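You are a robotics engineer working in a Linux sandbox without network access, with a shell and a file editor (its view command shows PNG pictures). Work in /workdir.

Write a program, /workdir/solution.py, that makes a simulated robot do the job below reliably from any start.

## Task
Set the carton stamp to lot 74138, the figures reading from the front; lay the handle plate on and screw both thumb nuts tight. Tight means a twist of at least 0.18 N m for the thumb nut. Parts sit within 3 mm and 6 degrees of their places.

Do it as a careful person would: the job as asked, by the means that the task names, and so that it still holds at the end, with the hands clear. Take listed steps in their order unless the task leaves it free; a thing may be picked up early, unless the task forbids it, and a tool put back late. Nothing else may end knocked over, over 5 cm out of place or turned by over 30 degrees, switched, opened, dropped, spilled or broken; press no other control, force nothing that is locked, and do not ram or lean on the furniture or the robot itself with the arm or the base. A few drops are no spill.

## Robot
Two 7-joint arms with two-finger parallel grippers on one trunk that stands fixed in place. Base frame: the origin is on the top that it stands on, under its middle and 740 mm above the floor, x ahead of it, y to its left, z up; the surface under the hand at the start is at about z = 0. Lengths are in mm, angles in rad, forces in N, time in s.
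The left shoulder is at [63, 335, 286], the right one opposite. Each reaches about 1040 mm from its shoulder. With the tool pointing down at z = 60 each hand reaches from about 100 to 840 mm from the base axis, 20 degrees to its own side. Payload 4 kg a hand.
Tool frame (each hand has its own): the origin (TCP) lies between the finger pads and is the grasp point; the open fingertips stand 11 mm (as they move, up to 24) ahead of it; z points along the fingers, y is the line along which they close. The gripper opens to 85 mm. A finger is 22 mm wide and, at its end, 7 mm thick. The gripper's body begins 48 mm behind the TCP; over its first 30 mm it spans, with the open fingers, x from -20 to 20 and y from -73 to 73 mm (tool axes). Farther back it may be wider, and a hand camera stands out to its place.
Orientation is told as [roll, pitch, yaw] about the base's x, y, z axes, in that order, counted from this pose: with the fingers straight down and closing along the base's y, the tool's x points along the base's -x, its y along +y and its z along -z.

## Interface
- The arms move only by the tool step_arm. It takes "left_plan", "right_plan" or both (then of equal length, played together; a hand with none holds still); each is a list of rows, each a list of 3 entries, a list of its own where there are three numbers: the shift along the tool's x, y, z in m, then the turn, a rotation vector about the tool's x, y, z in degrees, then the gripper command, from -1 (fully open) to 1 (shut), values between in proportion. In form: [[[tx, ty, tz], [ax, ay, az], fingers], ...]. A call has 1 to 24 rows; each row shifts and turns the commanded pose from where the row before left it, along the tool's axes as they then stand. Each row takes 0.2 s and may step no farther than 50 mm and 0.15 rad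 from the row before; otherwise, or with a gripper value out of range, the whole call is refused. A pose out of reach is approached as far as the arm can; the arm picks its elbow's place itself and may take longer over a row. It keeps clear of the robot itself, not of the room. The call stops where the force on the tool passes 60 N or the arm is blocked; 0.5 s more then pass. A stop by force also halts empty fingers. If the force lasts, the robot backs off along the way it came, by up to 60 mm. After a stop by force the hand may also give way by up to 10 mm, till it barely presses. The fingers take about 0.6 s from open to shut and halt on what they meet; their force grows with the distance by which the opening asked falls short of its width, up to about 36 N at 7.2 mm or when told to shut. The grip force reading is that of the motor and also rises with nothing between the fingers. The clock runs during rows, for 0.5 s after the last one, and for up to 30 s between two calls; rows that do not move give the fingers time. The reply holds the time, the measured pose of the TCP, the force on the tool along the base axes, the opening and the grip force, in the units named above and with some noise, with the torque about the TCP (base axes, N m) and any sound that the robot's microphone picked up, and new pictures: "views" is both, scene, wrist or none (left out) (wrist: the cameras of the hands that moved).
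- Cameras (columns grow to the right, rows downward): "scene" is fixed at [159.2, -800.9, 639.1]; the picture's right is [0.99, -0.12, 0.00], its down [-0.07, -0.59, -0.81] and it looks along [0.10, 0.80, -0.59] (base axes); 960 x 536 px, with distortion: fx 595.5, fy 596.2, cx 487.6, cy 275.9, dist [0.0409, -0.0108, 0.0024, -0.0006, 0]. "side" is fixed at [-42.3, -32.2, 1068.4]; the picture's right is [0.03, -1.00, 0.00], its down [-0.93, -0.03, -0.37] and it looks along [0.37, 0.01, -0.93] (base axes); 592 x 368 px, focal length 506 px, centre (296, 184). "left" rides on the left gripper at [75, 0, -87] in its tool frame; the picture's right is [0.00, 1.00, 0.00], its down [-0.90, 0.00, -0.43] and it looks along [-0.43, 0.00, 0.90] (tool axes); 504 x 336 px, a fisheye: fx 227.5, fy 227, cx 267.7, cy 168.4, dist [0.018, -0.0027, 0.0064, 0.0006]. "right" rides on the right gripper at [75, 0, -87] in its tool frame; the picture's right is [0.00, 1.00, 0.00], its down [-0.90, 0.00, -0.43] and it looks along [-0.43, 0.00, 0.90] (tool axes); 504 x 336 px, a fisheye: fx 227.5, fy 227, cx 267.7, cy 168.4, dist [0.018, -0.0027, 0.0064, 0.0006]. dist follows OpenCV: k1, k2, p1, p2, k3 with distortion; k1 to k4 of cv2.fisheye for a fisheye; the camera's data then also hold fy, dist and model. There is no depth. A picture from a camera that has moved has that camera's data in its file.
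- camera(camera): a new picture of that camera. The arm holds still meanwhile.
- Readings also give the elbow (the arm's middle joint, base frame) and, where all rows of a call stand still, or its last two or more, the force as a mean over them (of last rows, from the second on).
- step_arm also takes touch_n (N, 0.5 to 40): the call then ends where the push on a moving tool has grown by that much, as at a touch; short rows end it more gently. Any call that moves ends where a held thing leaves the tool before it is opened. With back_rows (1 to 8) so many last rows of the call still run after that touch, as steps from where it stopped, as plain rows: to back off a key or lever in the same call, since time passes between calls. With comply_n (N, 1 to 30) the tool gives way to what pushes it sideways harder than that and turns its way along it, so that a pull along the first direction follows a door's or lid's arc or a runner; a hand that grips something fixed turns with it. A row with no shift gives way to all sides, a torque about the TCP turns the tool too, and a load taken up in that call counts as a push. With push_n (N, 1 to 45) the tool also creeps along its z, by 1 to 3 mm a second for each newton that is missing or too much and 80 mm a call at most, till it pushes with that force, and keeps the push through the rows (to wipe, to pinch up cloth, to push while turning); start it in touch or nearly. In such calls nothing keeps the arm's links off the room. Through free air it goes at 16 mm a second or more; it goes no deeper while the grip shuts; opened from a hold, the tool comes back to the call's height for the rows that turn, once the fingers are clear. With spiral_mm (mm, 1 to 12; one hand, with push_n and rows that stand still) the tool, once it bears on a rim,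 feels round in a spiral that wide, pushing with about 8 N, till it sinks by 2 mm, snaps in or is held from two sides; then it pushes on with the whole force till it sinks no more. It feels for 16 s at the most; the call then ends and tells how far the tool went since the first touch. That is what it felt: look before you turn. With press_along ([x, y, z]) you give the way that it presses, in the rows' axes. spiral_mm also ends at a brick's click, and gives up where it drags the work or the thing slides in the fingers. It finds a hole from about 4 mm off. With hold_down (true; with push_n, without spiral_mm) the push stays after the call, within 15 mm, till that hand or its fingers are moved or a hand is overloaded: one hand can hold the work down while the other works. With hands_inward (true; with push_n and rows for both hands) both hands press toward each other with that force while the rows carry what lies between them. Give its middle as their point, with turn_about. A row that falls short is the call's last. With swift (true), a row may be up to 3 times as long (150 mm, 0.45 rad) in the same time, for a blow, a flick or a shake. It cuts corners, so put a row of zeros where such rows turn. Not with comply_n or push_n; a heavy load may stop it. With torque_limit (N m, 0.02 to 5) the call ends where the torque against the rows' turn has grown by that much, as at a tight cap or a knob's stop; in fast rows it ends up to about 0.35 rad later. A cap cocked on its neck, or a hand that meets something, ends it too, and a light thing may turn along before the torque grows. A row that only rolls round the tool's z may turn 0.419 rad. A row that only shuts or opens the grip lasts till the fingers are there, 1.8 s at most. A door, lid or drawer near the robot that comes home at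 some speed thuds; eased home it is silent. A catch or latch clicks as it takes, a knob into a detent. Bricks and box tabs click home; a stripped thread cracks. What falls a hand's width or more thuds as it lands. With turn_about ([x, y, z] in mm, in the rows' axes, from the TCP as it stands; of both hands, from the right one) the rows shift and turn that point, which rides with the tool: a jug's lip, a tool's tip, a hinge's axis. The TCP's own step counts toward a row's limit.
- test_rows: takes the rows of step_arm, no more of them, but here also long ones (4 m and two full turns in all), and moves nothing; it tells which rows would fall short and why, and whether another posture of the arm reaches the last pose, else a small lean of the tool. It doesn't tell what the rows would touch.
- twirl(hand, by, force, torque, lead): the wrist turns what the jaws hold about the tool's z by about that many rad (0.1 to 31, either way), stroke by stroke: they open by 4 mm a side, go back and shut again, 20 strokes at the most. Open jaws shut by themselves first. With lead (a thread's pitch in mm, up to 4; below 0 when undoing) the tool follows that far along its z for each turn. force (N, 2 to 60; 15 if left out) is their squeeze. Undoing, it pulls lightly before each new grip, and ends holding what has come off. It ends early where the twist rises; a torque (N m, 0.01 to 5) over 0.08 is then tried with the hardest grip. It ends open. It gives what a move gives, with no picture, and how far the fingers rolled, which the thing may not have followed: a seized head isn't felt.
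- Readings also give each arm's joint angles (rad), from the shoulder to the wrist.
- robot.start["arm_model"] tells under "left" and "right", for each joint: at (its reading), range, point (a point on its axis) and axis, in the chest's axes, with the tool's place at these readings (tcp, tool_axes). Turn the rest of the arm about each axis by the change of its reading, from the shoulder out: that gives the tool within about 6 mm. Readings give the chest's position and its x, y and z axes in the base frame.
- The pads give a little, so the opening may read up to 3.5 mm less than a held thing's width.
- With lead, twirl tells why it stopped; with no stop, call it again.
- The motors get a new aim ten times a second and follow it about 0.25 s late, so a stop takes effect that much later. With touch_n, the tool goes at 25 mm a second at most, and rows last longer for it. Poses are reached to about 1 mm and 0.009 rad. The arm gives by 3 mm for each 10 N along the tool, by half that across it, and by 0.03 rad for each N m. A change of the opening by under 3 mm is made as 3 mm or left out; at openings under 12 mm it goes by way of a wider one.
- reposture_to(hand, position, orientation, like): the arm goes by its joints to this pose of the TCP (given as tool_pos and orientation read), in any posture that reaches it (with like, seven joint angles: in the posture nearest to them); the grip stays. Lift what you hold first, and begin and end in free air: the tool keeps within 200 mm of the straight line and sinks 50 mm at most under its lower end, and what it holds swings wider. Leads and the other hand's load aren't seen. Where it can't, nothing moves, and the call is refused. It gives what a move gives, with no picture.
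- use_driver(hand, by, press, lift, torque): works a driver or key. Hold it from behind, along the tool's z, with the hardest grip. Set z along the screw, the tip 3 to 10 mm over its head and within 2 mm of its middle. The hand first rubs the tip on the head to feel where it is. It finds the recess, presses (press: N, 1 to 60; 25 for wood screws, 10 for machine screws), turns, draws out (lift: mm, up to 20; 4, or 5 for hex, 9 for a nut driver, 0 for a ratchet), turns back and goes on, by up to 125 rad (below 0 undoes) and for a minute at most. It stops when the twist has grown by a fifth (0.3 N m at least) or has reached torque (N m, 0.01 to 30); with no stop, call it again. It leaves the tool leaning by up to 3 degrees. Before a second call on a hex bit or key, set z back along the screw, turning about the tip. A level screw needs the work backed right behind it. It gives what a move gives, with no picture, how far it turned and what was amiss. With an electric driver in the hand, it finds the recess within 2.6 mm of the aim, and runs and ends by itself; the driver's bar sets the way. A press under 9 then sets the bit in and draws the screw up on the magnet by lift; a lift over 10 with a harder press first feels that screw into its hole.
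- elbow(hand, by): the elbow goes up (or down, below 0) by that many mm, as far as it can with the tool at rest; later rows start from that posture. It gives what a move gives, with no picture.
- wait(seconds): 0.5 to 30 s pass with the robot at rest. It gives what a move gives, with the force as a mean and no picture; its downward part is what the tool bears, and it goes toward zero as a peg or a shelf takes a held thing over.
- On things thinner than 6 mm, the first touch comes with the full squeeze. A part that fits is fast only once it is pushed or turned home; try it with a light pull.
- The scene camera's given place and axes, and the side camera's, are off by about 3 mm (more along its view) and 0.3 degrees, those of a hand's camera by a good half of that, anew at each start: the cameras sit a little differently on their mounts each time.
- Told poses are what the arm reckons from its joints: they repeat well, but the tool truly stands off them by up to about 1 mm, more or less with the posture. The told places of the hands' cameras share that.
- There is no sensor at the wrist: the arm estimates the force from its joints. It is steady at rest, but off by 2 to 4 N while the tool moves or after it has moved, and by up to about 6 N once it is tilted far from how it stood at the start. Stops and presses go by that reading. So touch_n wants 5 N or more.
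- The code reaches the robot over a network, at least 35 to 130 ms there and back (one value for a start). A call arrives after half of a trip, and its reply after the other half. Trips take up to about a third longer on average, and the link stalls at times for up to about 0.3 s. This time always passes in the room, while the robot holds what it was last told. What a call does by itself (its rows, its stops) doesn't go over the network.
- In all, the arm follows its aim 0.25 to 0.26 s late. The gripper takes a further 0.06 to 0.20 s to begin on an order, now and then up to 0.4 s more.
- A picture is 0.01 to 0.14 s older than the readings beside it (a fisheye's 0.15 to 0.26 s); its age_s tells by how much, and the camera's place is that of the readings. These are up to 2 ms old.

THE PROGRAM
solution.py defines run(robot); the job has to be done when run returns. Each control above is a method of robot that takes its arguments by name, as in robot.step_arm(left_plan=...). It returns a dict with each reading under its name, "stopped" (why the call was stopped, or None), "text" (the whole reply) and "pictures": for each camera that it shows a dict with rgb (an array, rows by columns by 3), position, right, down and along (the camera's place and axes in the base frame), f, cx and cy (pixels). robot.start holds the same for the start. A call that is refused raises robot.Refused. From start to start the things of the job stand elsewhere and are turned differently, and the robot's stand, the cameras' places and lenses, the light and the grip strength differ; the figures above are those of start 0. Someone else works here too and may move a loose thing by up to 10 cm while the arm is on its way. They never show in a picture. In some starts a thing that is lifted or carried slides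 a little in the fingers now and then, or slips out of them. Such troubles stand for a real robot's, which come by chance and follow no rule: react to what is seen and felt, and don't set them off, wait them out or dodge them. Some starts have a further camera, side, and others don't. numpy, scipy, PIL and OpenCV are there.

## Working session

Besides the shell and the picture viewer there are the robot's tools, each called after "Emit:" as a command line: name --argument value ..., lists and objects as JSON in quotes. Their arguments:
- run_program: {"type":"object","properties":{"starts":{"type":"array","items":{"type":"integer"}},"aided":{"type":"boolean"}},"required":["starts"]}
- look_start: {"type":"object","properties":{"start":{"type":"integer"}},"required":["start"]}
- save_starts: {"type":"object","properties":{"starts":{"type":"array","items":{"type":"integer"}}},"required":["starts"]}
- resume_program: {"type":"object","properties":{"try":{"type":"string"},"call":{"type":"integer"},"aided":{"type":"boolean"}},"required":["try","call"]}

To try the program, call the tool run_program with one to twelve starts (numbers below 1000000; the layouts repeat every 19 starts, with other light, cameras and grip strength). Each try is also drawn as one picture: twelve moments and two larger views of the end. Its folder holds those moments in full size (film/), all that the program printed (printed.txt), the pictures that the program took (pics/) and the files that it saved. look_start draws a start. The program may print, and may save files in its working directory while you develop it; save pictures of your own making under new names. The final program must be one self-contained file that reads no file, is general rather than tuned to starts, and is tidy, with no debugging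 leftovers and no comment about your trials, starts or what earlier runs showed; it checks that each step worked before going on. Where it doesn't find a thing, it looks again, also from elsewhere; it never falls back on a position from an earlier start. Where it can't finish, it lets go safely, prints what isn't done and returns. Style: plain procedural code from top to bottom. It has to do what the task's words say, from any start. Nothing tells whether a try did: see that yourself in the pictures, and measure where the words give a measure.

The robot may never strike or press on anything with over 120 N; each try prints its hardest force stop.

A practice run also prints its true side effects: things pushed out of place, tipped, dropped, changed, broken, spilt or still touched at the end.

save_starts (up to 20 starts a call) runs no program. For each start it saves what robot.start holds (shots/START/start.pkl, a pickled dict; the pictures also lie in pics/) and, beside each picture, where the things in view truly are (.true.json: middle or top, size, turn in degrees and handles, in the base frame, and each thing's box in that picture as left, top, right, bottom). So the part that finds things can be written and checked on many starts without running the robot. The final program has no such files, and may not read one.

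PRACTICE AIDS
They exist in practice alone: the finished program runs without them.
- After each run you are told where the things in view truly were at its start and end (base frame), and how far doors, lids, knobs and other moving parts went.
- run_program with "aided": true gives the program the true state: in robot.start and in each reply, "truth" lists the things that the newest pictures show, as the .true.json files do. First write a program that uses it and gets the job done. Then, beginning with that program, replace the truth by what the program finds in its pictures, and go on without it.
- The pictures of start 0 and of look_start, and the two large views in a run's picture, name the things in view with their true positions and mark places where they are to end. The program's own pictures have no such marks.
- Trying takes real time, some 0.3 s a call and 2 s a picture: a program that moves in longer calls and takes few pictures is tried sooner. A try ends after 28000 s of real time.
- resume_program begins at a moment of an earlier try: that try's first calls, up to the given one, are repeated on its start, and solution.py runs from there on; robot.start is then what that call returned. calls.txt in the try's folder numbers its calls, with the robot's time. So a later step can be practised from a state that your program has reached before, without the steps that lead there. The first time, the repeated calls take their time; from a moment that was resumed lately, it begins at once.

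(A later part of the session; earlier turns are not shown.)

View /workdir/runs/017_start1/film.png

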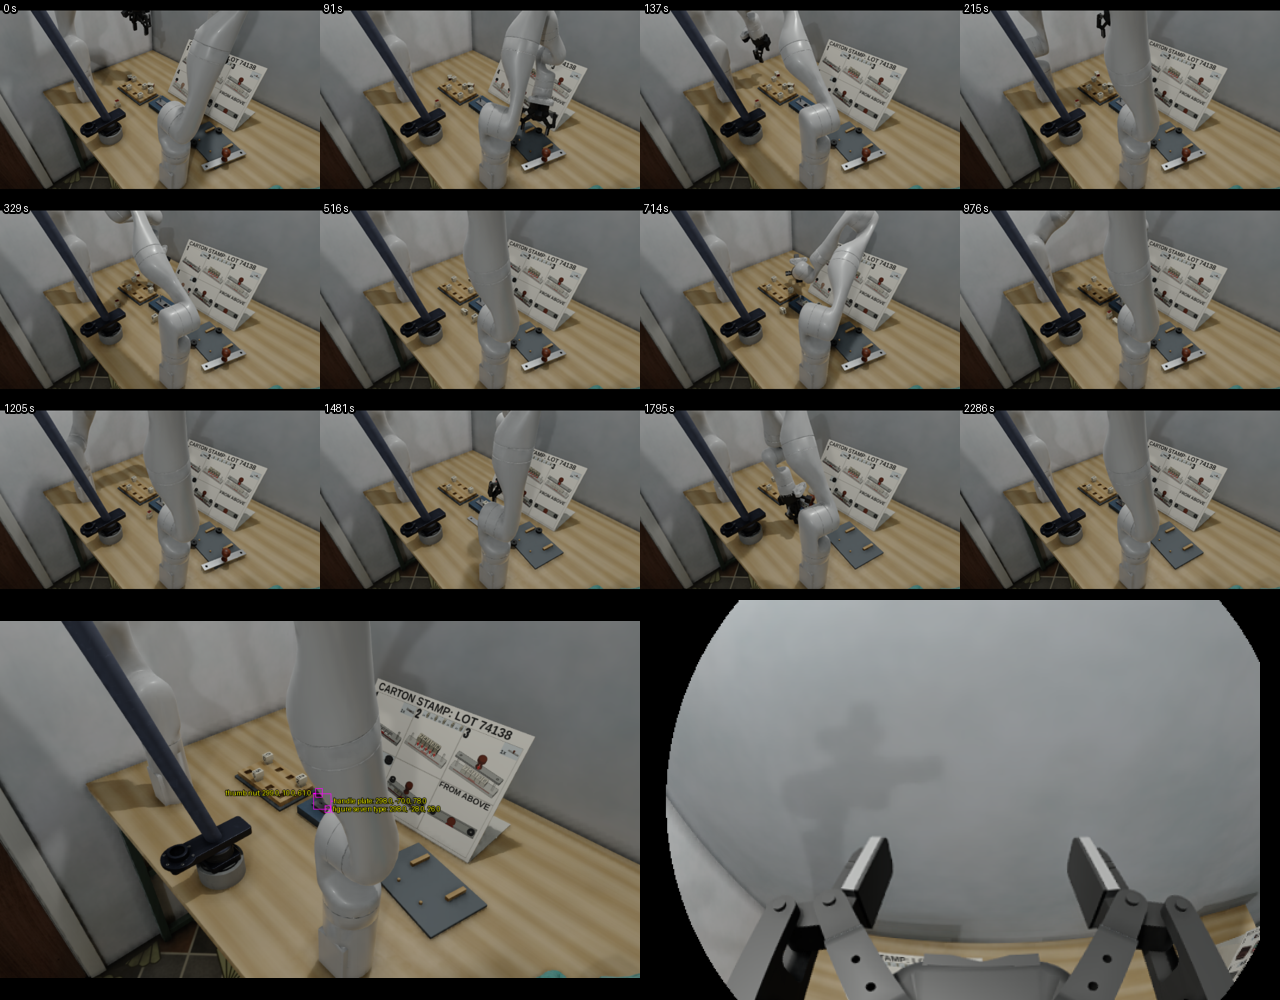

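```bash
cd /workdir && sed -n '135,202p' runs/017_start1/debug.txt | cut -c1-260
```

```text
direct type 4 right 0.4 45.7
   [134] t=234.1 step_arm r  p=[129.1, 158.3, 82.0] o=[0.0, 0.0, -0.525] gap=46.0 g=0.1 F=[-0.5, 0.6, 0.2]
   [136] t=236.6 step_arm r  p=[318.6, 159.4, 113.1] o=[-0.003, 0.002, -1.573] gap=46.5 g=0.1 F=[0.7, 1.6, 0.3]
   [137] t=237.7 wait r {'seconds': 0.5} p=[318.5, 159.3, 113.0] o=[-0.002, 0.002, -1.571] gap=46.0 g=0.1 F=[0.5, 1.7, 0.9]
    agree type [317.74 159.94  30.6 ] 0.0 [0.53 0.34]
   [139] t=238.9 step_arm r  p=[318.3, 158.9, 100.5] o=[-0.002, 0.0, -1.571] gap=46.0 g=0.0 F=[0.5, 0.8, 0.4]
   [140] t=241.0 step_arm r {'touch_n': 10} p=[317.8, 160.1, 62.4] o=[-0.002, 0.0, -1.571] gap=46.0 g=0.0 F=[0.3, 0.7, 1.4]
   [141] t=242.5 step_arm r  p=[317.8, 160.1, 62.6] o=[-0.002, 0.0, -1.571] gap=26.0 g=39.8 F=[0.4, 0.7, 1.2]
   [142] t=244.4 step_arm r  p=[316.8, 161.1, 113.0] o=[-0.002, 0.0, -1.571] gap=26.0 g=39.3 F=[-0.2, 1.2, -0.3]
   [143] t=245.5 wait r {'seconds': 0.5} p=[316.8, 161.0, 112.8] o=[-0.002, 0.0, -1.571] gap=26.0 g=39.6 F=[-0.2, 1.2, -0.4]
  in hand type [0.25 0.   1.14] [-0.    3.88 -0.  ] 0.5 0.37 [316.74 161.09  79.87]
   [146] t=248.1 step_arm r  p=[297.7, -47.5, 133.3] o=[0.002, -0.064, -1.571] gap=0.0 g=27.9 F=[0.0, 0.5, 0.1] stopped in row 9 (right hand): the held thing left the tool; the commanded pose is now the measured one
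>> the right hand did not get where it was sent (stopped in row 9 (right hand): the held thing left the tool; the commanded pose is now the measured one)
   [147] t=249.7 wait r {'seconds': 1} p=[297.7, -47.6, 133.4] o=[0.002, -0.066, -1.571] gap=0.0 g=28.5 F=[0.1, 0.5, 0.2]
   [148] t=250.8 step_arm r  p=[297.7, -47.6, 133.4] o=[0.002, -0.066, -1.571] gap=40.0 g=0.1 F=[0.0, 0.5, 0.3]
   [149] t=252.0 step_arm r  p=[298.3, -47.3, 183.7] o=[0.004, -0.064, -1.569] gap=40.0 g=0.1 F=[-0.7, 1.6, -0.9]
   [150] t=253.8 step_arm r  p=[298.1, -47.6, 183.5] o=[0.002, -0.068, -1.571] gap=85.1 g=0.2 F=[-0.6, 1.9, -0.1]
   [152] t=255.0 step_arm r  p=[297.5, 37.5, 212.0] o=[-0.002, -0.005, -1.569] gap=85.1 g=0.1 F=[-0.3, 1.9, -1.0]
   [153] t=256.1 wait r {'seconds': 0.5} p=[297.7, 37.1, 212.4] o=[-0.002, 0.0, -1.569] gap=85.1 g=0.1 F=[0.3, 1.9, -0.6]
   [156] t=259.0 step_arm r  p=[380.8, -161.9, 211.2] o=[0.0, 0.002, -2.625] gap=85.1 g=0.0 F=[0.4, 0.5, 0.5]
   [157] t=260.1 wait r {'seconds': 0.5} p=[380.7, -161.1, 210.6] o=[0.002, 0.0, -2.62] gap=85.1 g=0.0 F=[0.3, 0.5, -0.1]
  near [ 296.44 -120.79   37.65] 1.3474122964888626
   [160] t=269.7 step_arm r  p=[236.7, -75.2, 100.6] o=[0.002, 0.0, -2.62] gap=85.1 g=0.1 F=[-0.7, 1.0, -0.6]
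   [161] t=270.7 wait r {'seconds': 0.5} p=[236.8, -75.2, 100.5] o=[0.002, 0.0, -2.62] gap=85.1 g=0.2 F=[-0.2, 1.1, -0.8]
   [164] t=272.8 step_arm r  p=[267.5, -189.5, 100.8] o=[-0.007, 0.0, 3.138] gap=85.1 g=0.0 F=[0.2, 1.6, -0.1]
   [165] t=273.9 wait r {'seconds': 0.5} p=[266.9, -189.9, 100.4] o=[-0.004, 0.0, 3.142] gap=85.1 g=0.0 F=[0.0, 1.6, -0.1]
    agree type [ 296.42 -120.92   38.61] 85.4 [0.77 0.85]
    agree type [ 296.42 -120.92   38.61] 85.4 [0.69 0.87]
figure 4 [0.87 0.53 0.22]
direct type 8 right 0.5 45.7
   [167] t=277.1 step_arm r  p=[266.9, -189.9, 100.4] o=[-0.004, 0.0, 3.142] gap=46.5 g=0.1 F=[-0.2, 1.5, -0.4]
   [169] t=280.6 step_arm r  p=[249.2, 110.8, 113.4] o=[-0.002, -0.007, -1.573] gap=46.5 g=0.1 F=[-1.3, 1.6, 0.1]
   [170] t=281.7 wait r {'seconds': 0.5} p=[248.9, 110.4, 113.3] o=[-0.002, -0.004, -1.576] gap=46.5 g=0.0 F=[-1.5, 1.3, 0.0]
    agree type [247.87 110.03  30.59] 0.0 [0.48 0.38]
   [172] t=282.9 step_arm r  p=[248.4, 110.0, 101.1] o=[-0.002, -0.004, -1.576] gap=46.5 g=0.1 F=[0.4, 1.9, 0.7]
   [173] t=285.1 step_arm r {'touch_n': 10} p=[248.0, 110.4, 62.7] o=[0.004, 0.002, -1.567] gap=46.5 g=0.1 F=[-0.2, 1.1, 0.3]
   [174] t=286.3 step_arm r  p=[247.9, 110.4, 62.7] o=[0.004, 0.002, -1.567] gap=26.0 g=39.5 F=[-0.4, 1.1, 0.0]
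   [175] t=287.5 step_arm r  p=[247.7, 110.1, 112.7] o=[0.004, 0.002, -1.566] gap=26.0 g=40.1 F=[-0.8, 1.2, -0.1]
   [176] t=288.6 wait r {'seconds': 0.5} p=[247.8, 110.3, 112.4] o=[0.004, 0.002, -1.567] gap=26.0 g=39.4 F=[-0.7, 1.3, 0.2]
  in hand type [-0.39 -0.01 -0.03] [ 0.    0.22 -0.  ] 0.47 0.47 [247.92 109.54  80.32]
   [179] t=291.4 step_arm r  p=[298.8, -111.7, 107.4] o=[-0.002, -0.005, -1.565] gap=26.0 g=39.6 F=[-0.9, 1.2, 0.7]
   [180] t=292.4 wait r {'seconds': 0.5} p=[298.7, -111.5, 107.5] o=[-0.004, -0.005, -1.565] gap=26.0 g=40.0 F=[-0.9, 1.2, 0.8]
  in hand type [-0.23  0.   -0.  ] [-0.   -0.16  0.  ] 0.39 0.39 [ 298.57 -112.71   75.43]
  holder [297.25 -69.96  28.01] -90.07 0.87
   [182] t=293.7 step_arm r  p=[297.8, -110.9, 98.7] o=[0.005, -0.002, -1.573] gap=26.0 g=40.1 F=[-1.4, -1.3, 18.4]
   [183] t=295.3 wait r {'seconds': 1} p=[298.1, -110.5, 98.7] o=[0.003, 0.002, -1.573] gap=26.0 g=40.3 F=[-2.4, 0.2, 18.6]
>> the right hand did not get where it was sent (None)
   [184] t=296.9 wait r {'seconds': 1} p=[298.5, -110.0, 98.8] o=[0.005, 0.004, -1.573] gap=26.0 g=40.0 F=[-2.0, 0.6, 18.2]
   [185] t=297.8 step_arm r  p=[296.7, -110.3, 122.8] o=[0.002, 0.0, -1.573] gap=26.0 g=40.3 F=[-0.9, 1.6, -0.5]
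   [186] t=299.4 wait r {'seconds': 1} p=[296.9, -110.4, 122.6] o=[0.002, 0.0, -1.573] gap=26.0 g=39.9 F=[-0.8, 1.7, -0.4]
   [187] t=300.5 wait r {'seconds': 0.5} p=[296.9, -110.5, 122.6] o=[0.002, 0.0, -1.573] gap=26.0 g=40.1 F=[-0.9, 1.7, -0.4]
  in hand type [0.02 0.   0.  ] [ 0.   -0.05 -0.  ] 0.36 0.36 [ 296.95 -111.53   90.52]
   [190] t=302.8 step_arm r  p=[200.0, -58.9, 76.5] o=[0.002, 0.0, -1.573] gap=26.0 g=39.9 F=[0.0, 1.5, 1.0]
   [191] t=303.8 wait r {'seconds': 0.5} p=[200.9, -59.2, 76.0] o=[0.002, 0.0, -1.573] gap=26.0 g=40.1 F=[0.0, 1.4, 0.8]
  in hand type [-0.05  0.    0.01] [ 0.   -0.17 -0.  ] 0.55 0.55 [200.95 -60.28  43.91]
   [193] t=304.9 step_arm r  p=[200.7, -59.0, 71.6] o=[0.002, 0.0, -1.573] gap=26.0 g=39.6 F=[0.2, 1.3, 1.2]
   [194] t=306.1 step_arm r {'touch_n': 6} p=[201.1, -58.8, 57.2] o=[0.002, 0.0, -1.573] gap=26.0 g=39.7 F=[0.4, 1.8, 1.3]
   [195] t=307.6 step_arm r {'touch_n': 6} p=[201.0, -58.9, 51.4] o=[0.002, 0.0, -1.573] gap=26.0 g=40.0 F=[0.2, 1.4, 2.0]
   [196] t=308.7 step_arm r  p=[200.7, -59.0, 50.5] o=[0.002, 0.0, -1.573] gap=39.6 g=0.1 F=[0.4, 1.7, -0.1]
   [197] t=310.6 step_arm r  p=[200.1, -58.3, 99.8] o=[0.002, 0.0, -1.573] gap=39.6 g=0.0 F=[0.0, 2.0, -0.4]
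   [198] t=312.0 step_arm r  p=[200.1, -58.4, 99.8] o=[0.002, 0.0, -1.573] gap=85.1 g=0.0 F=[0.1, 2.0, -0.4]
   [200] t=312.9 step_arm r  p=[200.7, -54.5, 80.8] o=[0.002, -0.001, -1.572] gap=85.1 g=0.1 F=[-1.4, 2.0, -0.4]
   [201] t=314.0 wait r {'seconds': 0.5} p=[200.8, -54.6, 81.3] o=[0.002, 0.0, -1.572] gap=85.1 g=0.1 F=[-1.4, 2.2, -0.4]
   [204] t=318.5 step_arm r  p=[206.1, -62.5, 80.8] o=[-0.004, 0.0, 2.611] gap=85.1 g=0.0 F=[-0.3, 1.7, -0.1]
   [205] t=319.5 wait r {'seconds': 0.5} p=[206.2, -62.3, 80.9] o=[-0.003, -0.002, 2.614] gap=85.1 g=0.1 F=[-0.2, 1.6, -0.2]
    agree type [200.14 -59.69  19.45] 0.0 [0.5  0.33]
    agree type [200.14 -59.69  19.45] 0.0 [0.4  0.31]
figure 8 [0.94 0.84 1.14]
```

```bash
cd /workdir && sed -n '418,456p' runs/017_start1/debug.txt | cut -c1-260
```

```text
direct type 8 left 1.1 45.7
   [434] t=650.1 step_arm l  p=[314.9, -18.2, 119.6] o=[-0.004, -0.349, 0.53] gap=46.0 g=0.0 F=[0.6, -1.6, -0.4]
   [436] t=652.7 step_arm l  p=[200.2, -59.5, 101.1] o=[-0.002, 0.005, 1.564] gap=46.0 g=0.2 F=[1.6, -2.7, -2.4]
   [437] t=653.7 wait r {'seconds': 0.5} p=[443.7, -327.9, 858.5] o=[1.208, 0.67, -1.805] gap=85.1 g=0.1 F=[0.6, 0.4, -0.8]
    agree type [200.74 -59.53  19.47] 0.0 [0.4  0.37]
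   [439] t=654.8 step_arm l  p=[201.1, -59.6, 89.3] o=[-0.004, 0.005, 1.579] gap=46.0 g=0.1 F=[-0.2, 0.1, -0.2]
   [440] t=656.9 step_arm l {'touch_n': 10} p=[200.4, -59.3, 51.3] o=[0.002, 0.0, 1.58] gap=46.0 g=0.0 F=[0.6, -2.0, -1.1]
   [441] t=658.6 step_arm l  p=[200.5, -59.2, 51.5] o=[0.002, 0.0, 1.58] gap=26.0 g=39.6 F=[0.0, -1.9, -0.3]
   [442] t=659.8 step_arm l  p=[200.5, -58.6, 101.7] o=[0.002, 0.0, 1.58] gap=26.0 g=40.1 F=[2.4, -1.8, -1.2]
   [443] t=660.9 wait r {'seconds': 0.5} p=[443.7, -327.9, 858.5] o=[1.208, 0.67, -1.805] gap=85.1 g=0.0 F=[0.6, 0.4, -0.8]
  in hand type [-0.3  -0.01 -0.  ] [-0.    0.02  0.  ] 0.35 0.35 [200.34 -58.83  69.77]
   [446] t=662.9 step_arm l  p=[299.3, -111.8, 106.5] o=[-0.005, 0.009, 1.571] gap=26.0 g=40.1 F=[-0.9, -0.7, -0.1]
   [447] t=664.0 wait r {'seconds': 0.5} p=[443.7, -328.0, 858.5] o=[1.21, 0.67, -1.805] gap=85.1 g=0.1 F=[0.5, 0.4, -0.7]
  in hand type [-0.25 -0.01 -0.01] [ 0.  0. -0.] 0.29 0.29 [ 298.94 -111.3    74.58]
  holder [299.02 -70.63  28.  ] -90.23 0.76
   [449] t=665.3 step_arm l  p=[299.5, -113.2, 98.4] o=[0.0, 0.0, 1.571] gap=26.0 g=39.4 F=[-0.3, 1.5, 12.7]
   [450] t=666.9 wait r {'seconds': 1} p=[443.6, -327.9, 858.6] o=[1.21, 0.67, -1.805] gap=85.1 g=0.2 F=[0.8, 0.2, -0.8]
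   [451] t=668.0 wait r {'seconds': 0.5} p=[443.6, -327.9, 858.6] o=[1.21, 0.67, -1.805] gap=85.1 g=0.1 F=[0.4, 0.3, -0.7]
  in hand type [ 0.04 -0.    0.01] [ 0.   -0.02 -0.  ] 0.38 0.38 [ 299.68 -113.75   66.77]
  holder [299.02 -71.16  28.  ] -90.24 0.74
   [453] t=669.0 step_arm l  p=[300.1, -116.9, 97.2] o=[-0.004, 0.009, 1.562] gap=26.0 g=39.5 F=[-1.2, 1.2, 31.3]
   [454] t=670.6 wait r {'seconds': 1} p=[443.4, -327.8, 858.7] o=[1.21, 0.67, -1.805] gap=85.1 g=0.1 F=[0.6, 0.3, -0.7]
>> the left hand did not get where it was sent (None)
   [455] t=672.2 wait r {'seconds': 1} p=[443.4, -327.8, 858.7] o=[1.21, 0.67, -1.805] gap=85.1 g=0.0 F=[0.8, 0.4, -0.8]
   [456] t=673.0 step_arm l  p=[298.0, -112.6, 110.2] o=[0.006, -0.007, 1.562] gap=26.0 g=40.1 F=[0.5, -3.0, -1.6]
   [457] t=674.6 wait r {'seconds': 1} p=[443.7, -327.9, 858.5] o=[1.208, 0.67, -1.805] gap=85.1 g=0.1 F=[0.6, 0.5, -0.6]
>> the left hand did not get where it was sent (None)
   [458] t=676.1 step_arm l {'touch_n': 6} p=[298.3, -113.2, 97.6] o=[0.006, -0.007, 1.562] gap=26.0 g=39.6 F=[0.0, -1.9, 0.3] stopped in row 5 (left hand): the force on the tool changed by as much as was asked; the commanded pose now lies on the row's line, a
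   [459] t=677.3 step_arm l  p=[298.2, -113.1, 97.5] o=[0.006, -0.007, 1.562] gap=39.6 g=0.1 F=[-0.3, -2.0, -0.7]
   [460] t=678.5 step_arm l  p=[298.6, -112.6, 148.1] o=[0.004, -0.005, 1.562] gap=39.6 g=0.1 F=[-1.2, -2.2, -1.2]
   [461] t=679.9 step_arm l  p=[298.6, -112.8, 147.8] o=[0.004, -0.007, 1.562] gap=85.1 g=0.1 F=[0.7, -1.3, -0.9]
   [463] t=681.0 step_arm l  p=[228.6, -82.1, 126.1] o=[-0.003, -0.001, 1.573] gap=85.1 g=0.0 F=[0.4, -2.5, -1.3]
   [464] t=682.0 wait r {'seconds': 0.5} p=[443.6, -327.9, 858.5] o=[1.208, 0.67, -1.805] gap=85.1 g=0.0 F=[0.8, 0.5, -1.0]
   [467] t=683.9 step_arm l  p=[367.4, -82.7, 127.3] o=[0.002, -0.002, 1.571] gap=85.1 g=0.1 F=[-1.3, -2.8, -1.9]
   [468] t=685.0 wait r {'seconds': 0.5} p=[443.8, -327.9, 858.5] o=[1.208, 0.67, -1.805] gap=85.1 g=0.1 F=[0.6, 0.5, -0.9]
    agree type [ 298.87 -112.3    66.47] 3.6 [0.43 0.59]
    agree type [ 298.87 -112.3    66.47] 3.6 [0.46 0.78]
figure 8 [0.95 0.83 1.2 ]
staging type right 3.6 1.4 1 45.7 25.7 [440.  220.   19.4] 0.0 [31.54 60.  ]
```

```bash
cd /workdir && cat dev/p1_motion.py
```

```text
"""Set the carton stamp to its lot number, lay the handle plate on and tighten both thumb nuts.

Lengths are in mm and angles in rad. A pose is a 4 x 4 matrix in the robot's base frame.
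"""
import itertools
import re

import cv2
import numpy as np
from scipy import ndimage
from scipy.spatial import ConvexHull
from scipy.spatial.transform import Rotation

LOT = "74138"
HANDS = ("left", "right")
OTHER = {"left": "right", "right": "left"}
X, Y, Z = np.eye(3)
DOWN = np.diag([-1.0, 1.0, -1.0])
FULL_GAP = 85.0
NO_LOAD = np.zeros((0, 4))
REST = [0, -0.25, 0, 0.9, 0, 1.2]  # the first six joints of an idle arm
RAISED = [0.35, 0.1, 0, 1.45]  # the first four joints of an arm that holds its wrist high over the table
TRAVEL_HEIGHTS = (0, 110, 135, 160, 200, 260, 330)

state = {}  # the robot, its newest readings, and per hand: arm model, aim, finger order, camera mount
world = {}  # what has been seen: fixed furniture as boxes, and the loose things


class Trouble(Exception):
    """A step did not work; the caller looks again and tries anew."""


# ---------------------------------------------------------------- geometry

def unit(v):
    return v / (np.linalg.norm(v, axis=-1, keepdims=True) + 1e-12)


def rot(vector):
    """Rotation matrices of rotation vectors."""
    vector = np.array(vector, float)
    return Rotation.from_rotvec(vector.reshape(-1, 3)).as_matrix().reshape(vector.shape + (3,))


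def rotvec(matrix):
    """Rotation vectors of rotation matrices."""
    return Rotation.from_matrix(matrix.reshape(-1, 3, 3)).as_rotvec().reshape(matrix.shape[:-1])


def about(axis, angle):
    return rot(np.multiply.outer(angle, axis))


def pose(turn=np.eye(3), place=(0, 0, 0)):
    turn, place = np.asarray(turn), np.asarray(place, float)
    result = np.zeros(np.broadcast_shapes(turn.shape[:-2], place.shape[:-1]) + (4, 4))
    result[..., :3, :3], result[..., :3, 3], result[..., 3, 3] = turn, place, 1
    return result


def shift(*place):
    return pose(place=place)


def inverse(frame):
    return np.linalg.inv(frame)


def carry(frame, points):
    """Points given in a frame (or in each of many frames), in the frame's parent."""
    return np.asarray(points, float) @ np.swapaxes(frame[..., :3, :3], -1, -2) + frame[..., None, :3, 3]


def spot(frame, point):
    return frame[..., :3, :3] @ np.asarray(point, float) + frame[..., :3, 3]


def heading(vector):
    return np.arctan2(vector[..., 1], vector[..., 0])


def lean(frame):
    """Angle between a frame's z and the vertical."""
    return np.arccos(np.clip(frame[..., 2, 2], -1, 1))


def apart(a, b):
    """Distance and angle between two poses."""
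    turn = b[..., :3, :3] @ np.swapaxes(a[..., :3, :3], -1, -2)
    angle = np.arccos(np.clip((np.trace(turn, axis1=-2, axis2=-1) - 1) / 2, -1, 1))
    return np.linalg.norm(b[..., :3, 3] - a[..., :3, 3], axis=-1), angle


def glide(a, b, steps, long_way=False):
    """Poses on a straight way from a (left out) to b, turning about the vertical and tilting evenly."""
    turn = b[:3, :3] @ a[:3, :3].T
    quaternion = Rotation.from_matrix(turn).as_quat(canonical=True)
    twist = 2 * np.arctan2(quaternion[2], quaternion[3])
    tilt = rotvec(about(Z, -twist) @ turn)
    if long_way:
        twist -= 2 * np.pi * np.sign(twist)
    share = np.arange(1, steps + 1) / steps
    return pose(about(Z, share * twist) @ about(tilt, share) @ a[:3, :3],
                a[:3, 3] + np.outer(share, b[:3, 3] - a[:3, 3]))


def lifted(frame, height):
    """The pose, raised to that height if it is lower."""
    return shift(0, 0, max(0.0, height - frame[2, 3])) @ frame


# ---------------------------------------------------------------- arm kinematics

def arm_model(start, hand):
    told = start["arm_model"][hand]
    chest = pose(np.array(start["chest axes"]).T, start["chest position"])
    axes, points = unit(np.array(told["axis"]) @ chest[:3, :3].T), carry(chest, told["point"])
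    twists = np.zeros((7, 4, 4))
    twists[:, :3, :3] = np.cross(np.eye(3), axes[:, None])
    twists[:, :3, 3] = np.cross(points, axes)
    tool = chest @ pose(rot(rotvec(np.array(told["tool_axes"]).T)), told["tcp"])
    return dict(at=np.array(told["at"]), range=np.array(told["range"]), axes=axes, points=points,
                twists=twists, tool=tool)


def forward(hand, joints):
    """Tool poses, joint axes and joint points for rows of joint angles."""
    arm = state[hand]["arm"]
    change = (np.atleast_2d(joints) - arm["at"])[..., None, None]
    frame, axes, points = np.tile(np.eye(4), (len(change), 1, 1)), [], []
    for i, twist in enumerate(arm["twists"]):
        axes.append(frame[:, :3, :3] @ arm["axes"][i])
        points.append(spot(frame, arm["points"][i]))
        frame = frame @ (np.eye(4) + np.sin(change[:, i]) * twist + (1 - np.cos(change[:, i])) * twist @ twist)
    return frame @ arm["tool"], np.stack(axes, 1), np.stack(points, 1)


def converge(hand, joints, goals, rounds):
    """Move rows of joint angles toward their goal poses by the smallest steps, as the arm does."""
    for _ in range(rounds):
        tool, axes, points = forward(hand, joints)
        turn = goals[:, :3, :3] @ np.swapaxes(tool[:, :3, :3], 1, 2)
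        error = np.hstack([(goals - tool)[:, :3, 3] / 1000, (turn - np.swapaxes(turn, 1, 2))[:, [2, 0, 1], [1, 2, 0]] / 2])
        rates = np.concatenate([np.cross(axes, tool[:, None, :3, 3] - points) / 1000, axes], 2)
        step = rates @ np.linalg.solve(np.swapaxes(rates, 1, 2) @ rates + 1e-5 * np.eye(6), error[..., None])
        joints = joints + np.clip(step[..., 0], -0.5, 0.5)
    return joints


def euler_zyz(turn, branch):
    first = np.arctan2(branch * turn[:, 1, 2], branch * turn[:, 0, 2])
    second = branch * np.arccos(np.clip(turn[:, 2, 2], -1, 1))
    return np.stack([first, second, np.arctan2(branch * turn[:, 2, 1], -branch * turn[:, 2, 0])], 1)


def wrist_span(hand, goals):
    """The way from the shoulder to the wrist for tool poses, and the lengths of upper arm and forearm."""
    tool, _, points = forward(hand, np.zeros(7))
    shoulder, elbow, wrist = points[0, [1, 3, 5]]
    span = goals[..., :3, 3] - goals[..., :3, 2] * (tool[0, 2, 3] - wrist[2]) - shoulder
    return span, elbow[2] - shoulder[2], wrist[2] - elbow[2]


def in_reach(hand, goals):
    """A quick test that the elbow need be neither folded up nor stretched out."""
    span, upper, fore = wrist_span(hand, goals)
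    length = np.linalg.norm(span, axis=-1)
    bend = np.arccos(np.clip((length ** 2 - upper ** 2 - fore ** 2) / (2 * upper * fore), -1, 1))
    return (bend > 0.62) & (bend < state[hand]["arm"]["range"][3, 1] - 0.04)


def postures(hand, goals):
    """Several elbow-up postures for each of the tool poses: an array of goals x postures x 7."""
    straight, axes, _ = forward(hand, np.zeros(7))
    signs = np.sign(axes[0].sum(1))
    span, upper, fore = wrist_span(hand, goals)
    length = np.linalg.norm(span, axis=1)
    bend = np.arccos(np.clip((length ** 2 - upper ** 2 - fore ** 2) / (2 * upper * fore), -0.95, 0.99))
    rise = np.arctan2(fore * np.sin(bend), upper + fore * np.cos(bend))
    plane = about(Z, heading(span)) @ about(Y, np.arccos(span[:, 2] / length) - rise)
    found = []
    for swivel, branch in itertools.product((0.02, -0.35, 0.35), (1, -1)):
        shoulder = rot(unit(span) * swivel) @ plane
        one, two = euler_zyz(shoulder, 1), euler_zyz(shoulder, -1)
        first = np.where((np.abs(one).sum(1) < np.abs(two).sum(1))[:, None], one, two)
        wrist = np.swapaxes(shoulder @ about(Y, bend), 1, 2) @ goals[:, :3, :3] @ straight[0, :3, :3].T
        found.append(np.column_stack([first, bend, euler_zyz(wrist, branch)]) * signs)
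    joints = converge(hand, np.stack(found, 1).reshape(-1, 7), np.repeat(goals, len(found), 0), 4)
    return ((joints + np.pi) % (2 * np.pi) - np.pi).reshape(len(goals), -1, 7)


def leeway(hand, joints):
    """How far each joint is from the nearer end of its range."""
    low, high = state[hand]["arm"]["range"].T
    return np.minimum(joints - low, high - joints)


def trace(hand, joints, paths):
    """Follow each path from its row of joint angles: how far the joints stay from their ends, and the last angles.

    A joint that starts at its end counts as being a little way off it."""
    margin, passed, credit = np.full(len(joints), 0.5), [joints], np.maximum(0.07 - leeway(hand, joints), 0)
    for goals in np.swapaxes(paths, 0, 1):
        before, joints = joints, converge(hand, joints, goals, 2)
        distance, angle = apart(forward(hand, joints)[0], goals)
        margin = np.minimum(margin, (leeway(hand, joints) + credit).min(1))
        margin[(distance > 2) | (angle > 0.02) | (np.abs(joints - before).max(1) > 0.9)] = -1
        passed.append(joints)
    gaps = arm_clearance(hand, np.vstack(passed)).reshape(len(passed), -1)
    margin[(gaps < np.minimum(gaps[0] - 5 + np.arange(len(passed))[:, None], 10)).any(0)] = -1
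    return margin, joints


# ---------------------------------------------------------------- keeping clear

def box(frame, centre, size):
    return frame @ shift(*centre), np.array(size, float) / 2


def box_distance(points, frame, half):
    beyond = np.abs((points - frame[:3, 3]) @ frame[:3, :3]) - half
    return np.linalg.norm(np.maximum(beyond, 0), axis=-1) + np.minimum(beyond.max(-1), 0)


def clearance(spheres, boxes):
    """For sets of spheres (x, y, z, radius), the least gap to the table and the boxes, counted up to 30 mm."""
    flat = spheres.reshape(-1, 4)
    gaps = np.minimum(flat[:, 2] - flat[:, 3], 30.0)
    x, y, z, reach = np.ascontiguousarray(flat.T) + np.array([[0], [0], [0], [30.0]])
    for frame, half in boxes:
        extent = np.abs(frame[:3, :3]) @ half
        near = np.flatnonzero((z - reach < frame[2, 3] + extent[2]) & (np.abs(y - frame[1, 3]) - reach < extent[1]))
        near = near[np.abs(x[near] - frame[0, 3]) - reach[near] < extent[0]]
        gaps[near] = np.minimum(gaps[near], box_distance(flat[near, :3], frame, half) - flat[near, 3])
    return gaps.reshape(spheres.shape[:-1]).min(-1)


def moved_spheres(frames, spheres):
    points = carry(frames, spheres[:, :3])
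    return np.concatenate([points, np.broadcast_to(spheres[:, 3:], points.shape[:-1] + (1,))], -1)


def fingertip(gap):
    """How far the fingertips stand ahead of the TCP at that opening."""
    return np.sqrt(57.2 ** 2 - (gap / 2 - 4.9) ** 2) - 32.3


def hand_spheres(gap):
    """The hand and wrist as spheres in the tool frame; all but the fingers have some room to spare."""
    tip, pad = fingertip(gap), gap / 2
    knee, hip = np.array([pad + 19, tip - 47]), np.array([66 + gap / 20, -57 - gap / 3])
    half = [(x, pad + y, tip - z, 0) for x in (-11, -4, 4, 11) for y, z in ((0, 0), (7, 0), (13, 6))]
    half += [(x, pad + y, tip - z, 0) for x in (-11, 11) for y in (0, 13) for z in (9, 18, 27, 36)]
    half += [(x, *(knee + share * (hip - knee)), 14) for x in (-8, 8) for share in (0, 0.33, 0.67, 1)]
    half += [(x, pad + 6, tip - 47, 9) for x in (-12, 12)]
    half += [(0, 12, -68, 22), (0, 26, -85, 24), (-43, 9, -90, 18), (-43, 9, -108, 18), (78, 6, -90, 24),
             (58, 28, -152, 28)]
    spheres = half + [(x, -y, z, r) for x, y, z, r in half]
    spheres += [(52, 0, -108, 16), (62, 0, -152, 28), (0, 0, -118, 48), (0, 0, -155, 50), (0, 0, -200, 54),
                (0, 0, -255, 56), (0, 0, -310, 60)]
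    return np.array(spheres, float)


def bar(a, b, width):
    """A box along the line from a to b."""
    along = unit(b - a)
    side = unit(np.cross(along, [0.01, 1, 0.02]))
    return box(pose(np.column_stack([side, np.cross(along, side), along]), (a + b) / 2), (0, 0, 0),
               (width, width, np.linalg.norm(b - a)))


def stand_boxes():
    return [box(np.eye(4), (-10, 0, 55), (190, 100, 110)), bar(100 * Z, np.array([-160.0, 0, 700]), 70)]


def column_boxes(hand):
    """The round column that carries an arm, with the shoulder on top."""
    foot = state[hand]["arm"]["points"][0] * [1, 1, 0]
    return [box(pose(about(Z, i * np.pi / 4), foot), (0, 0, 170), (98, 41, 340)) for i in range(4)] + [box(shift(*foot), (0, 0, 285), (98, 130, 110))]


def arm_boxes(hand, joints=None):
    """The column, upper arm, forearm and hand of an arm, as it stands or in a given posture."""
    tool, _, points = forward(hand, joints_of(hand) if joints is None else joints)
    chain = [points[0, 1] + 50 * Z, points[0, 3], points[0, 5], tool[0, :3, 3]]
    return column_boxes(hand) + [bar(a, b, 104) for a, b in zip(chain, chain[1:])]


def fixed_boxes(hand):
    """The tall things that the whole arm has to keep off: walls, leaflet, the stand and the other arm.

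    An arm leaves its rest only after the other one has gone to rest."""
    return world["tall"] + stand_boxes() + arm_boxes(OTHER[hand], REST + [0] if resting(hand) else None)


def obstacles(hand, but=()):
    """Everything that a hand has to keep off, as boxes."""
    return fixed_boxes(hand) + column_boxes(hand) + boxes_of(but)


def arm_clearance(hand, joints):
    """How far elbow, forearm and wrist keep off the tall things, for rows of joint angles."""
    points = forward(hand, joints)[2]
    centres = points[:, None, 3] + np.linspace(0, 1, 4)[:, None] * (points[:, None, 5] - points[:, None, 3])
    return clearance(np.concatenate([centres, np.full(centres.shape[:2] + (1,), 58.0)], 2), fixed_boxes(hand))


def hand_clearance(frames, gap, boxes, load=NO_LOAD):
    return clearance(moved_spheres(frames, np.vstack([hand_spheres(gap), load])), boxes)


# ---------------------------------------------------------------- moving

def joints_of(hand):
    return np.array(state["readings"][hand + "_joint angles"])


def tool_of(hand):
    readings = state["readings"]
    return pose(Rotation.from_euler("xyz", readings[hand + "_orientation"]).as_matrix() @ DOWN, readings[hand + "_tool_pos"])


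def gap_of(hand):
    return state["readings"][hand + "_finger_gap"]


def note(hand, reply, aim=None):
    """Keep a reply's readings, and the pose that the hand is now told to hold."""
    state["readings"] = reply
    state[hand]["aim"] = tool_of(hand)
    if aim is not None and not reply["stopped"]:
        distance, angle = apart(aim, tool_of(hand))
        if distance < 4 and angle < 0.04:
            state[hand]["aim"] = aim
    return reply


def rows_along(hand, path, stride):
    """Rows of step_arm that lead through the poses, and the pose after each row."""
    rows, reached, here = [], [], state[hand]["aim"]
    for goal in path:
        distance, angle = apart(here, goal)
        for there in glide(here, goal, max(1, int(np.ceil(max(distance / stride, angle / 0.14))))):
            step = inverse(here) @ there
            rows.append([(step[:3, 3] / 1000).tolist(), np.degrees(rotvec(step[:3, :3])).tolist(), state[hand]["grip"]])
            reached.append(there)
            here = there
    return rows, reached


def follow(hand, path, stride=45.0, **options):
    """Lead the tool through the poses; returns why it stopped early, or None."""
    rows, reached = rows_along(hand, path, stride)
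    for first in range(0, len(rows), 24):
        reply = state["robot"].step_arm(**{hand + "_plan": rows[first:first + 24]}, **options)
        if note(hand, reply, reached[first:first + 24][-1])["stopped"]:
            return reply["stopped"]
    return None


def move(hand, path, stride=45.0):
    """Lead the tool through free air."""
    stopped = follow(hand, path, stride)
    if not stopped and apart(tool_of(hand), path[-1])[0] > 4:
        note(hand, state["robot"].wait(seconds=1), path[-1])
    if stopped or apart(tool_of(hand), path[-1])[0] > 8:
        raise Trouble(f"the {hand} hand did not get where it was sent ({stopped})")


def steered(hand, goal):
    """The pose to aim at for a near goal, allowing for how far the tool now stands off its aim."""
    return state[hand]["aim"] @ inverse(tool_of(hand)) @ goal


def fingers(hand, gap):
    state[hand]["grip"] = float(np.clip(1 - 2 * gap / FULL_GAP, -1, 1))
    follow(hand, [state[hand]["aim"]])


def reachable(hand, path):
    """Ask the robot whether it can follow the poses from where it stands."""
    rows, here = [], state[hand]["aim"]
    for there in path[np.unique(np.linspace(0, len(path) - 1, 24).round().astype(int))]:
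        step = inverse(here) @ there
        rows.append([(step[:3, 3] / 1000).tolist(), np.degrees(rotvec(step[:3, :3])).tolist(), state[hand]["grip"]])
        here = there
    return "fall short" not in state["robot"].test_rows(**{hand + "_plan": rows})["text"]


def route(corners, long_way=False, stride=45.0, turn=0.13):
    """Closely spaced poses through the corners, the first left out."""
    legs = []
    for a, b in zip(corners, corners[1:]):
        distance, angle = apart(a, b)
        turning = long_way and angle > 0.8
        steps = int(np.ceil(max(distance / stride, (2 * np.pi - angle if turning else angle) / turn)))
        legs += list(glide(a, b, steps, turning)) if distance > 0.01 or angle > 1e-4 else []
    return np.array(legs or [corners[-1]])


def swing_is_clear(hand, start, end):
    """Whether the arm keeps well off everything when its joints go straight from one posture to another."""
    joints = np.linspace(start, end, 60)
    tools = forward(hand, joints)[0]
    gaps = np.minimum(hand_clearance(tools, FULL_GAP, obstacles(hand)), arm_clearance(hand, joints) + 5)
    return (gaps > np.minimum(gaps[0] - 3 + np.arange(len(gaps)), 20)).all() and tools[:, 2, 3].min() > min(tools[0, 2, 3] - 1, 130)


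def swing(hand, joints):
    """Move the joints straight to a posture, by halves if the tool would stray far from a straight line."""
    start, half, goal = forward(hand, np.linspace(joints_of(hand), joints, 3))[0]
    if np.linalg.norm((start + goal - 2 * half)[:3, 3]) > 300:
        return swing(hand, (joints_of(hand) + joints) / 2) and swing(hand, joints)
    angles = Rotation.from_matrix(goal[:3, :3] @ DOWN).as_euler("xyz")
    try:
        reply = state["robot"].reposture_to(hand=hand, position=goal[:3, 3].tolist(), orientation=angles.tolist(),
                                            like=[float(angle) for angle in joints])
    except state["robot"].Refused:
        return False
    return not note(hand, reply, goal)["stopped"] and np.abs(joints_of(hand) - joints).max() < 0.5


def bowed(hand, path):
    """The path, pushed outward where the wrist would pass too near the arm's own column."""
    span = wrist_span(hand, path)[0] * [1, 1, 0]
    radius = np.linalg.norm(span, axis=1)
    push = np.maximum(np.minimum(np.linspace(radius[0], radius[-1], len(path)), 300) - radius, 0)
    return pose(place=unit(span) * push[:, None]) @ path


def keeps_clear(hand, way, gap, load):
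    """Whether the hand and its load keep well off everything on a way; only over its two ends may they be as near as there."""
    way = np.concatenate([way[:1], route(way, stride=10, turn=0.06)])
    gaps = hand_clearance(way, gap, obstacles(hand), load)
    gone = np.r_[0, np.cumsum(np.linalg.norm(np.diff(way[:, :2, 3], axis=0), axis=1) + 60 * apart(way[:-1], way[1:])[1])]
    least = np.minimum(gaps[0] + 0.12 * gone, max(gaps[-1], 2) + 0.12 * (gone[-1] - gone))
    return bool((gaps > np.minimum(least - 1.5, 18)).all())


def climbed(hand, frame, height, gap, load):
    """The pose at that height to which the tool best rises: straight above, or aside where that keeps it clearer."""
    asides = np.vstack([np.zeros(3)] + [ring(span, 0, sides=12) for span in (80, 160, 260)])
    tops = pose(place=asides) @ lifted(frame, height)
    gaps = hand_clearance(np.linspace(frame[None], tops, 8), gap, obstacles(hand), load)
    needed = np.linspace(min(gaps[0, 0] - 0.5, 20), 22, 8)[:, None]
    return tops[np.argmax(np.minimum(gaps - needed, 0).min(0) - np.linalg.norm(asides, axis=1) / 200)]


def retreats(hand, joints, gap):
    """Postures in the free air that the empty hand can take from a posture, each with the way there."""
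    here, eased = forward(hand, [joints, np.r_[joints[:6], np.clip(joints[6], -2.6, 2.6)]])[0]
    if here[2, 3] > 600:
        yield joints, here[None]
        return
    homeward = state[hand]["arm"]["points"][0] * [0, 0.3, 0] + 340 * X
    for first, height, share in ((110, 170, 0), (170, 260, 0), (110, 200, 0.25), (110, 260, 0.5), (170, 260, 0.5), (110, 330, 1)):
        corner = climbed(hand, here, first, gap, NO_LOAD)
        end = lifted(pose(eased[:3, :3], corner[:3, 3] + share * (homeward - corner[:3, 3]) * [1, 1, 0]), height)
        way = np.concatenate([[here], route([here, corner, end])])
        if hand_clearance(end[None], FULL_GAP, obstacles(hand))[0] > 20 and keeps_clear(hand, way, gap, NO_LOAD):
            margin, after = trace(hand, joints[None], way[None])
            if margin[0] > 0:
                yield after[0], way[1:]


def can_enter(hand, joints, gap):
    """Whether the arm can come down into a posture from high above the table."""
    return any(swing_is_clear(hand, np.r_[high[:4], end[4:]], end) for end, _ in retreats(hand, joints, gap) for high in (RAISED, REST))


def swings_to(hand, joints, first):
    """A retreat and the postures to swing through from there to that of another retreat, trying one kind of detour first."""
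    starts = list(retreats(hand, joints_of(hand), gap_of(hand))) or [(joints_of(hand), state[hand]["aim"][None])]
    pairs = list(itertools.product(starts, retreats(hand, joints, gap_of(hand))))
    for detour, ((start, way), (end, _)) in itertools.product(np.roll(range(4), -first), pairs):
        between = [[], [np.r_[RAISED, 0, 1.3, (start[6] + end[6]) / 2]], [np.r_[RAISED, start[4:]], np.r_[RAISED, end[4:]]],
                   [np.r_[REST[:4], start[4:]], np.r_[REST[:4], end[4:]]]][detour]
        stops = [start, *between, end]
        if all(swing_is_clear(hand, a, b) for a, b in zip(stops, stops[1:])):
            return way, stops[1:]
    raise Trouble(f"the {hand} arm finds no way to another posture")


def repose(hand, joints):
    """Take another posture by way of the free air above the table."""
    for first in range(4):
        way, stops = swings_to(hand, joints, first)
        if apart(way[-1], state[hand]["aim"])[0] > 10:
            move(hand, way)
        if all(swing(hand, stop) for stop in stops):
            return
    raise Trouble(f"the {hand} arm does not swing to another posture")


def resting(hand):
    return np.abs(joints_of(hand)[:6] - REST).max() < 0.25


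def rest(hand):
    """Fold an idle arm up high, out of the other one's way."""
    if not resting(hand):
        choices = np.array([REST + [roll] for roll in (np.clip(joints_of(hand)[6], -2, 2), 0, 1.5, -1.5)])
        gaps = hand_clearance(forward(hand, choices)[0], FULL_GAP, obstacles(hand))
        repose(hand, choices[gaps.argmax()])


def ways(hand, here, joints, path, gap, load):
    """Clear ways from a pose and posture to the first pose of a path, after which the arm can follow the path."""
    for long_way, height in itertools.product((False, True), TRAVEL_HEIGHTS):
        up, over = (climbed(hand, end, height, gap, load) if height else end for end in (here, path[0]))
        across = bowed(hand, np.concatenate([[up], route([up, over], long_way)]))
        way = np.concatenate([[here], route([here, up]), across[1:], route([over, path[0]])])
        way = way[np.r_[True, np.hypot(*apart(way[:-1], way[1:])) > 1e-3]]
        if keeps_clear(hand, way, gap, load) and trace(hand, joints[None], np.concatenate([way, route(path)])[None])[0][0] > 0.03:
            yield way[min(1, len(way) - 1):]


def way_to(hand, path):
    """A way that the robot agrees to, from where the hand is to the first pose of a path; None if there is none."""
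    clear = ways(hand, state[hand]["aim"], joints_of(hand), path, gap_of(hand), state[hand]["load"])
    return next((way for way in clear if reachable(hand, np.concatenate([way, route(path)]))), None)


def go(hand, path, joints, gap):
    """Bring the empty hand to the first pose of a path, in a posture from which the whole path can be followed.

    The fingers take the opening that is wanted there before they set out, unless they lack the room for it."""
    roomy = hand_clearance(state[hand]["aim"][None], gap, obstacles(hand))[0] > 10
    if gap < gap_of(hand) - 3 or roomy and gap > gap_of(hand) + 3:
        fingers(hand, gap)
    way = None if resting(hand) else way_to(hand, path)
    if way is None:
        repose(hand, joints)
        way = way_to(hand, path)
    if way is None:
        raise Trouble(f"the {hand} arm cannot follow its path")
    move(hand, way)
    if gap > gap_of(hand) + 1:
        fingers(hand, gap)


def best_paths(hand, paths, costs, gaps):
    """Of equally long paths, those that the arm can enter and follow, the cheapest first: cost, index and first posture."""
    joints = postures(hand, paths[:, 0])
    count = joints.shape[1]
    margin, last = trace(hand, joints.reshape(-1, 7), np.repeat(paths, count, 0))
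    margin[arm_clearance(hand, joints.reshape(-1, 7)) < 15] = -1
    margin = np.minimum(margin.reshape(-1, count), leeway(hand, joints).min(2))
    most = np.maximum(np.abs(joints), np.abs(last.reshape(joints.shape)))
    effort = np.abs(joints - joints_of(hand))[..., [0, 2, 4, 6]].max(2) * 0.3 + most[..., [2, 4]] @ [0.1, 0.4]
    total = np.where(margin > 0.05, np.asarray(costs)[:, None] + effort + 4 * np.maximum(0.25 - margin, 0), np.inf)
    for index in np.argsort(total.min(1))[:8]:
        cost, first = total[index].min(), joints[index, total[index].argmin()]
        if np.isfinite(cost) and can_enter(hand, first, gaps[index]):
            yield cost + 1.5 * resting(hand), index, first


def begin(robot):
    state.update(robot=robot, readings=robot.start, random=np.random.default_rng(0), surveys=0)
    world.update(tall=[], low=[], clutter=[], things=[], views=[], moved=False)
    for hand in HANDS:
        state[hand] = dict(arm=arm_model(robot.start, hand), aim=tool_of(hand), grip=-1.0, thing=None, load=NO_LOAD, mount=NOMINAL_MOUNT)
```

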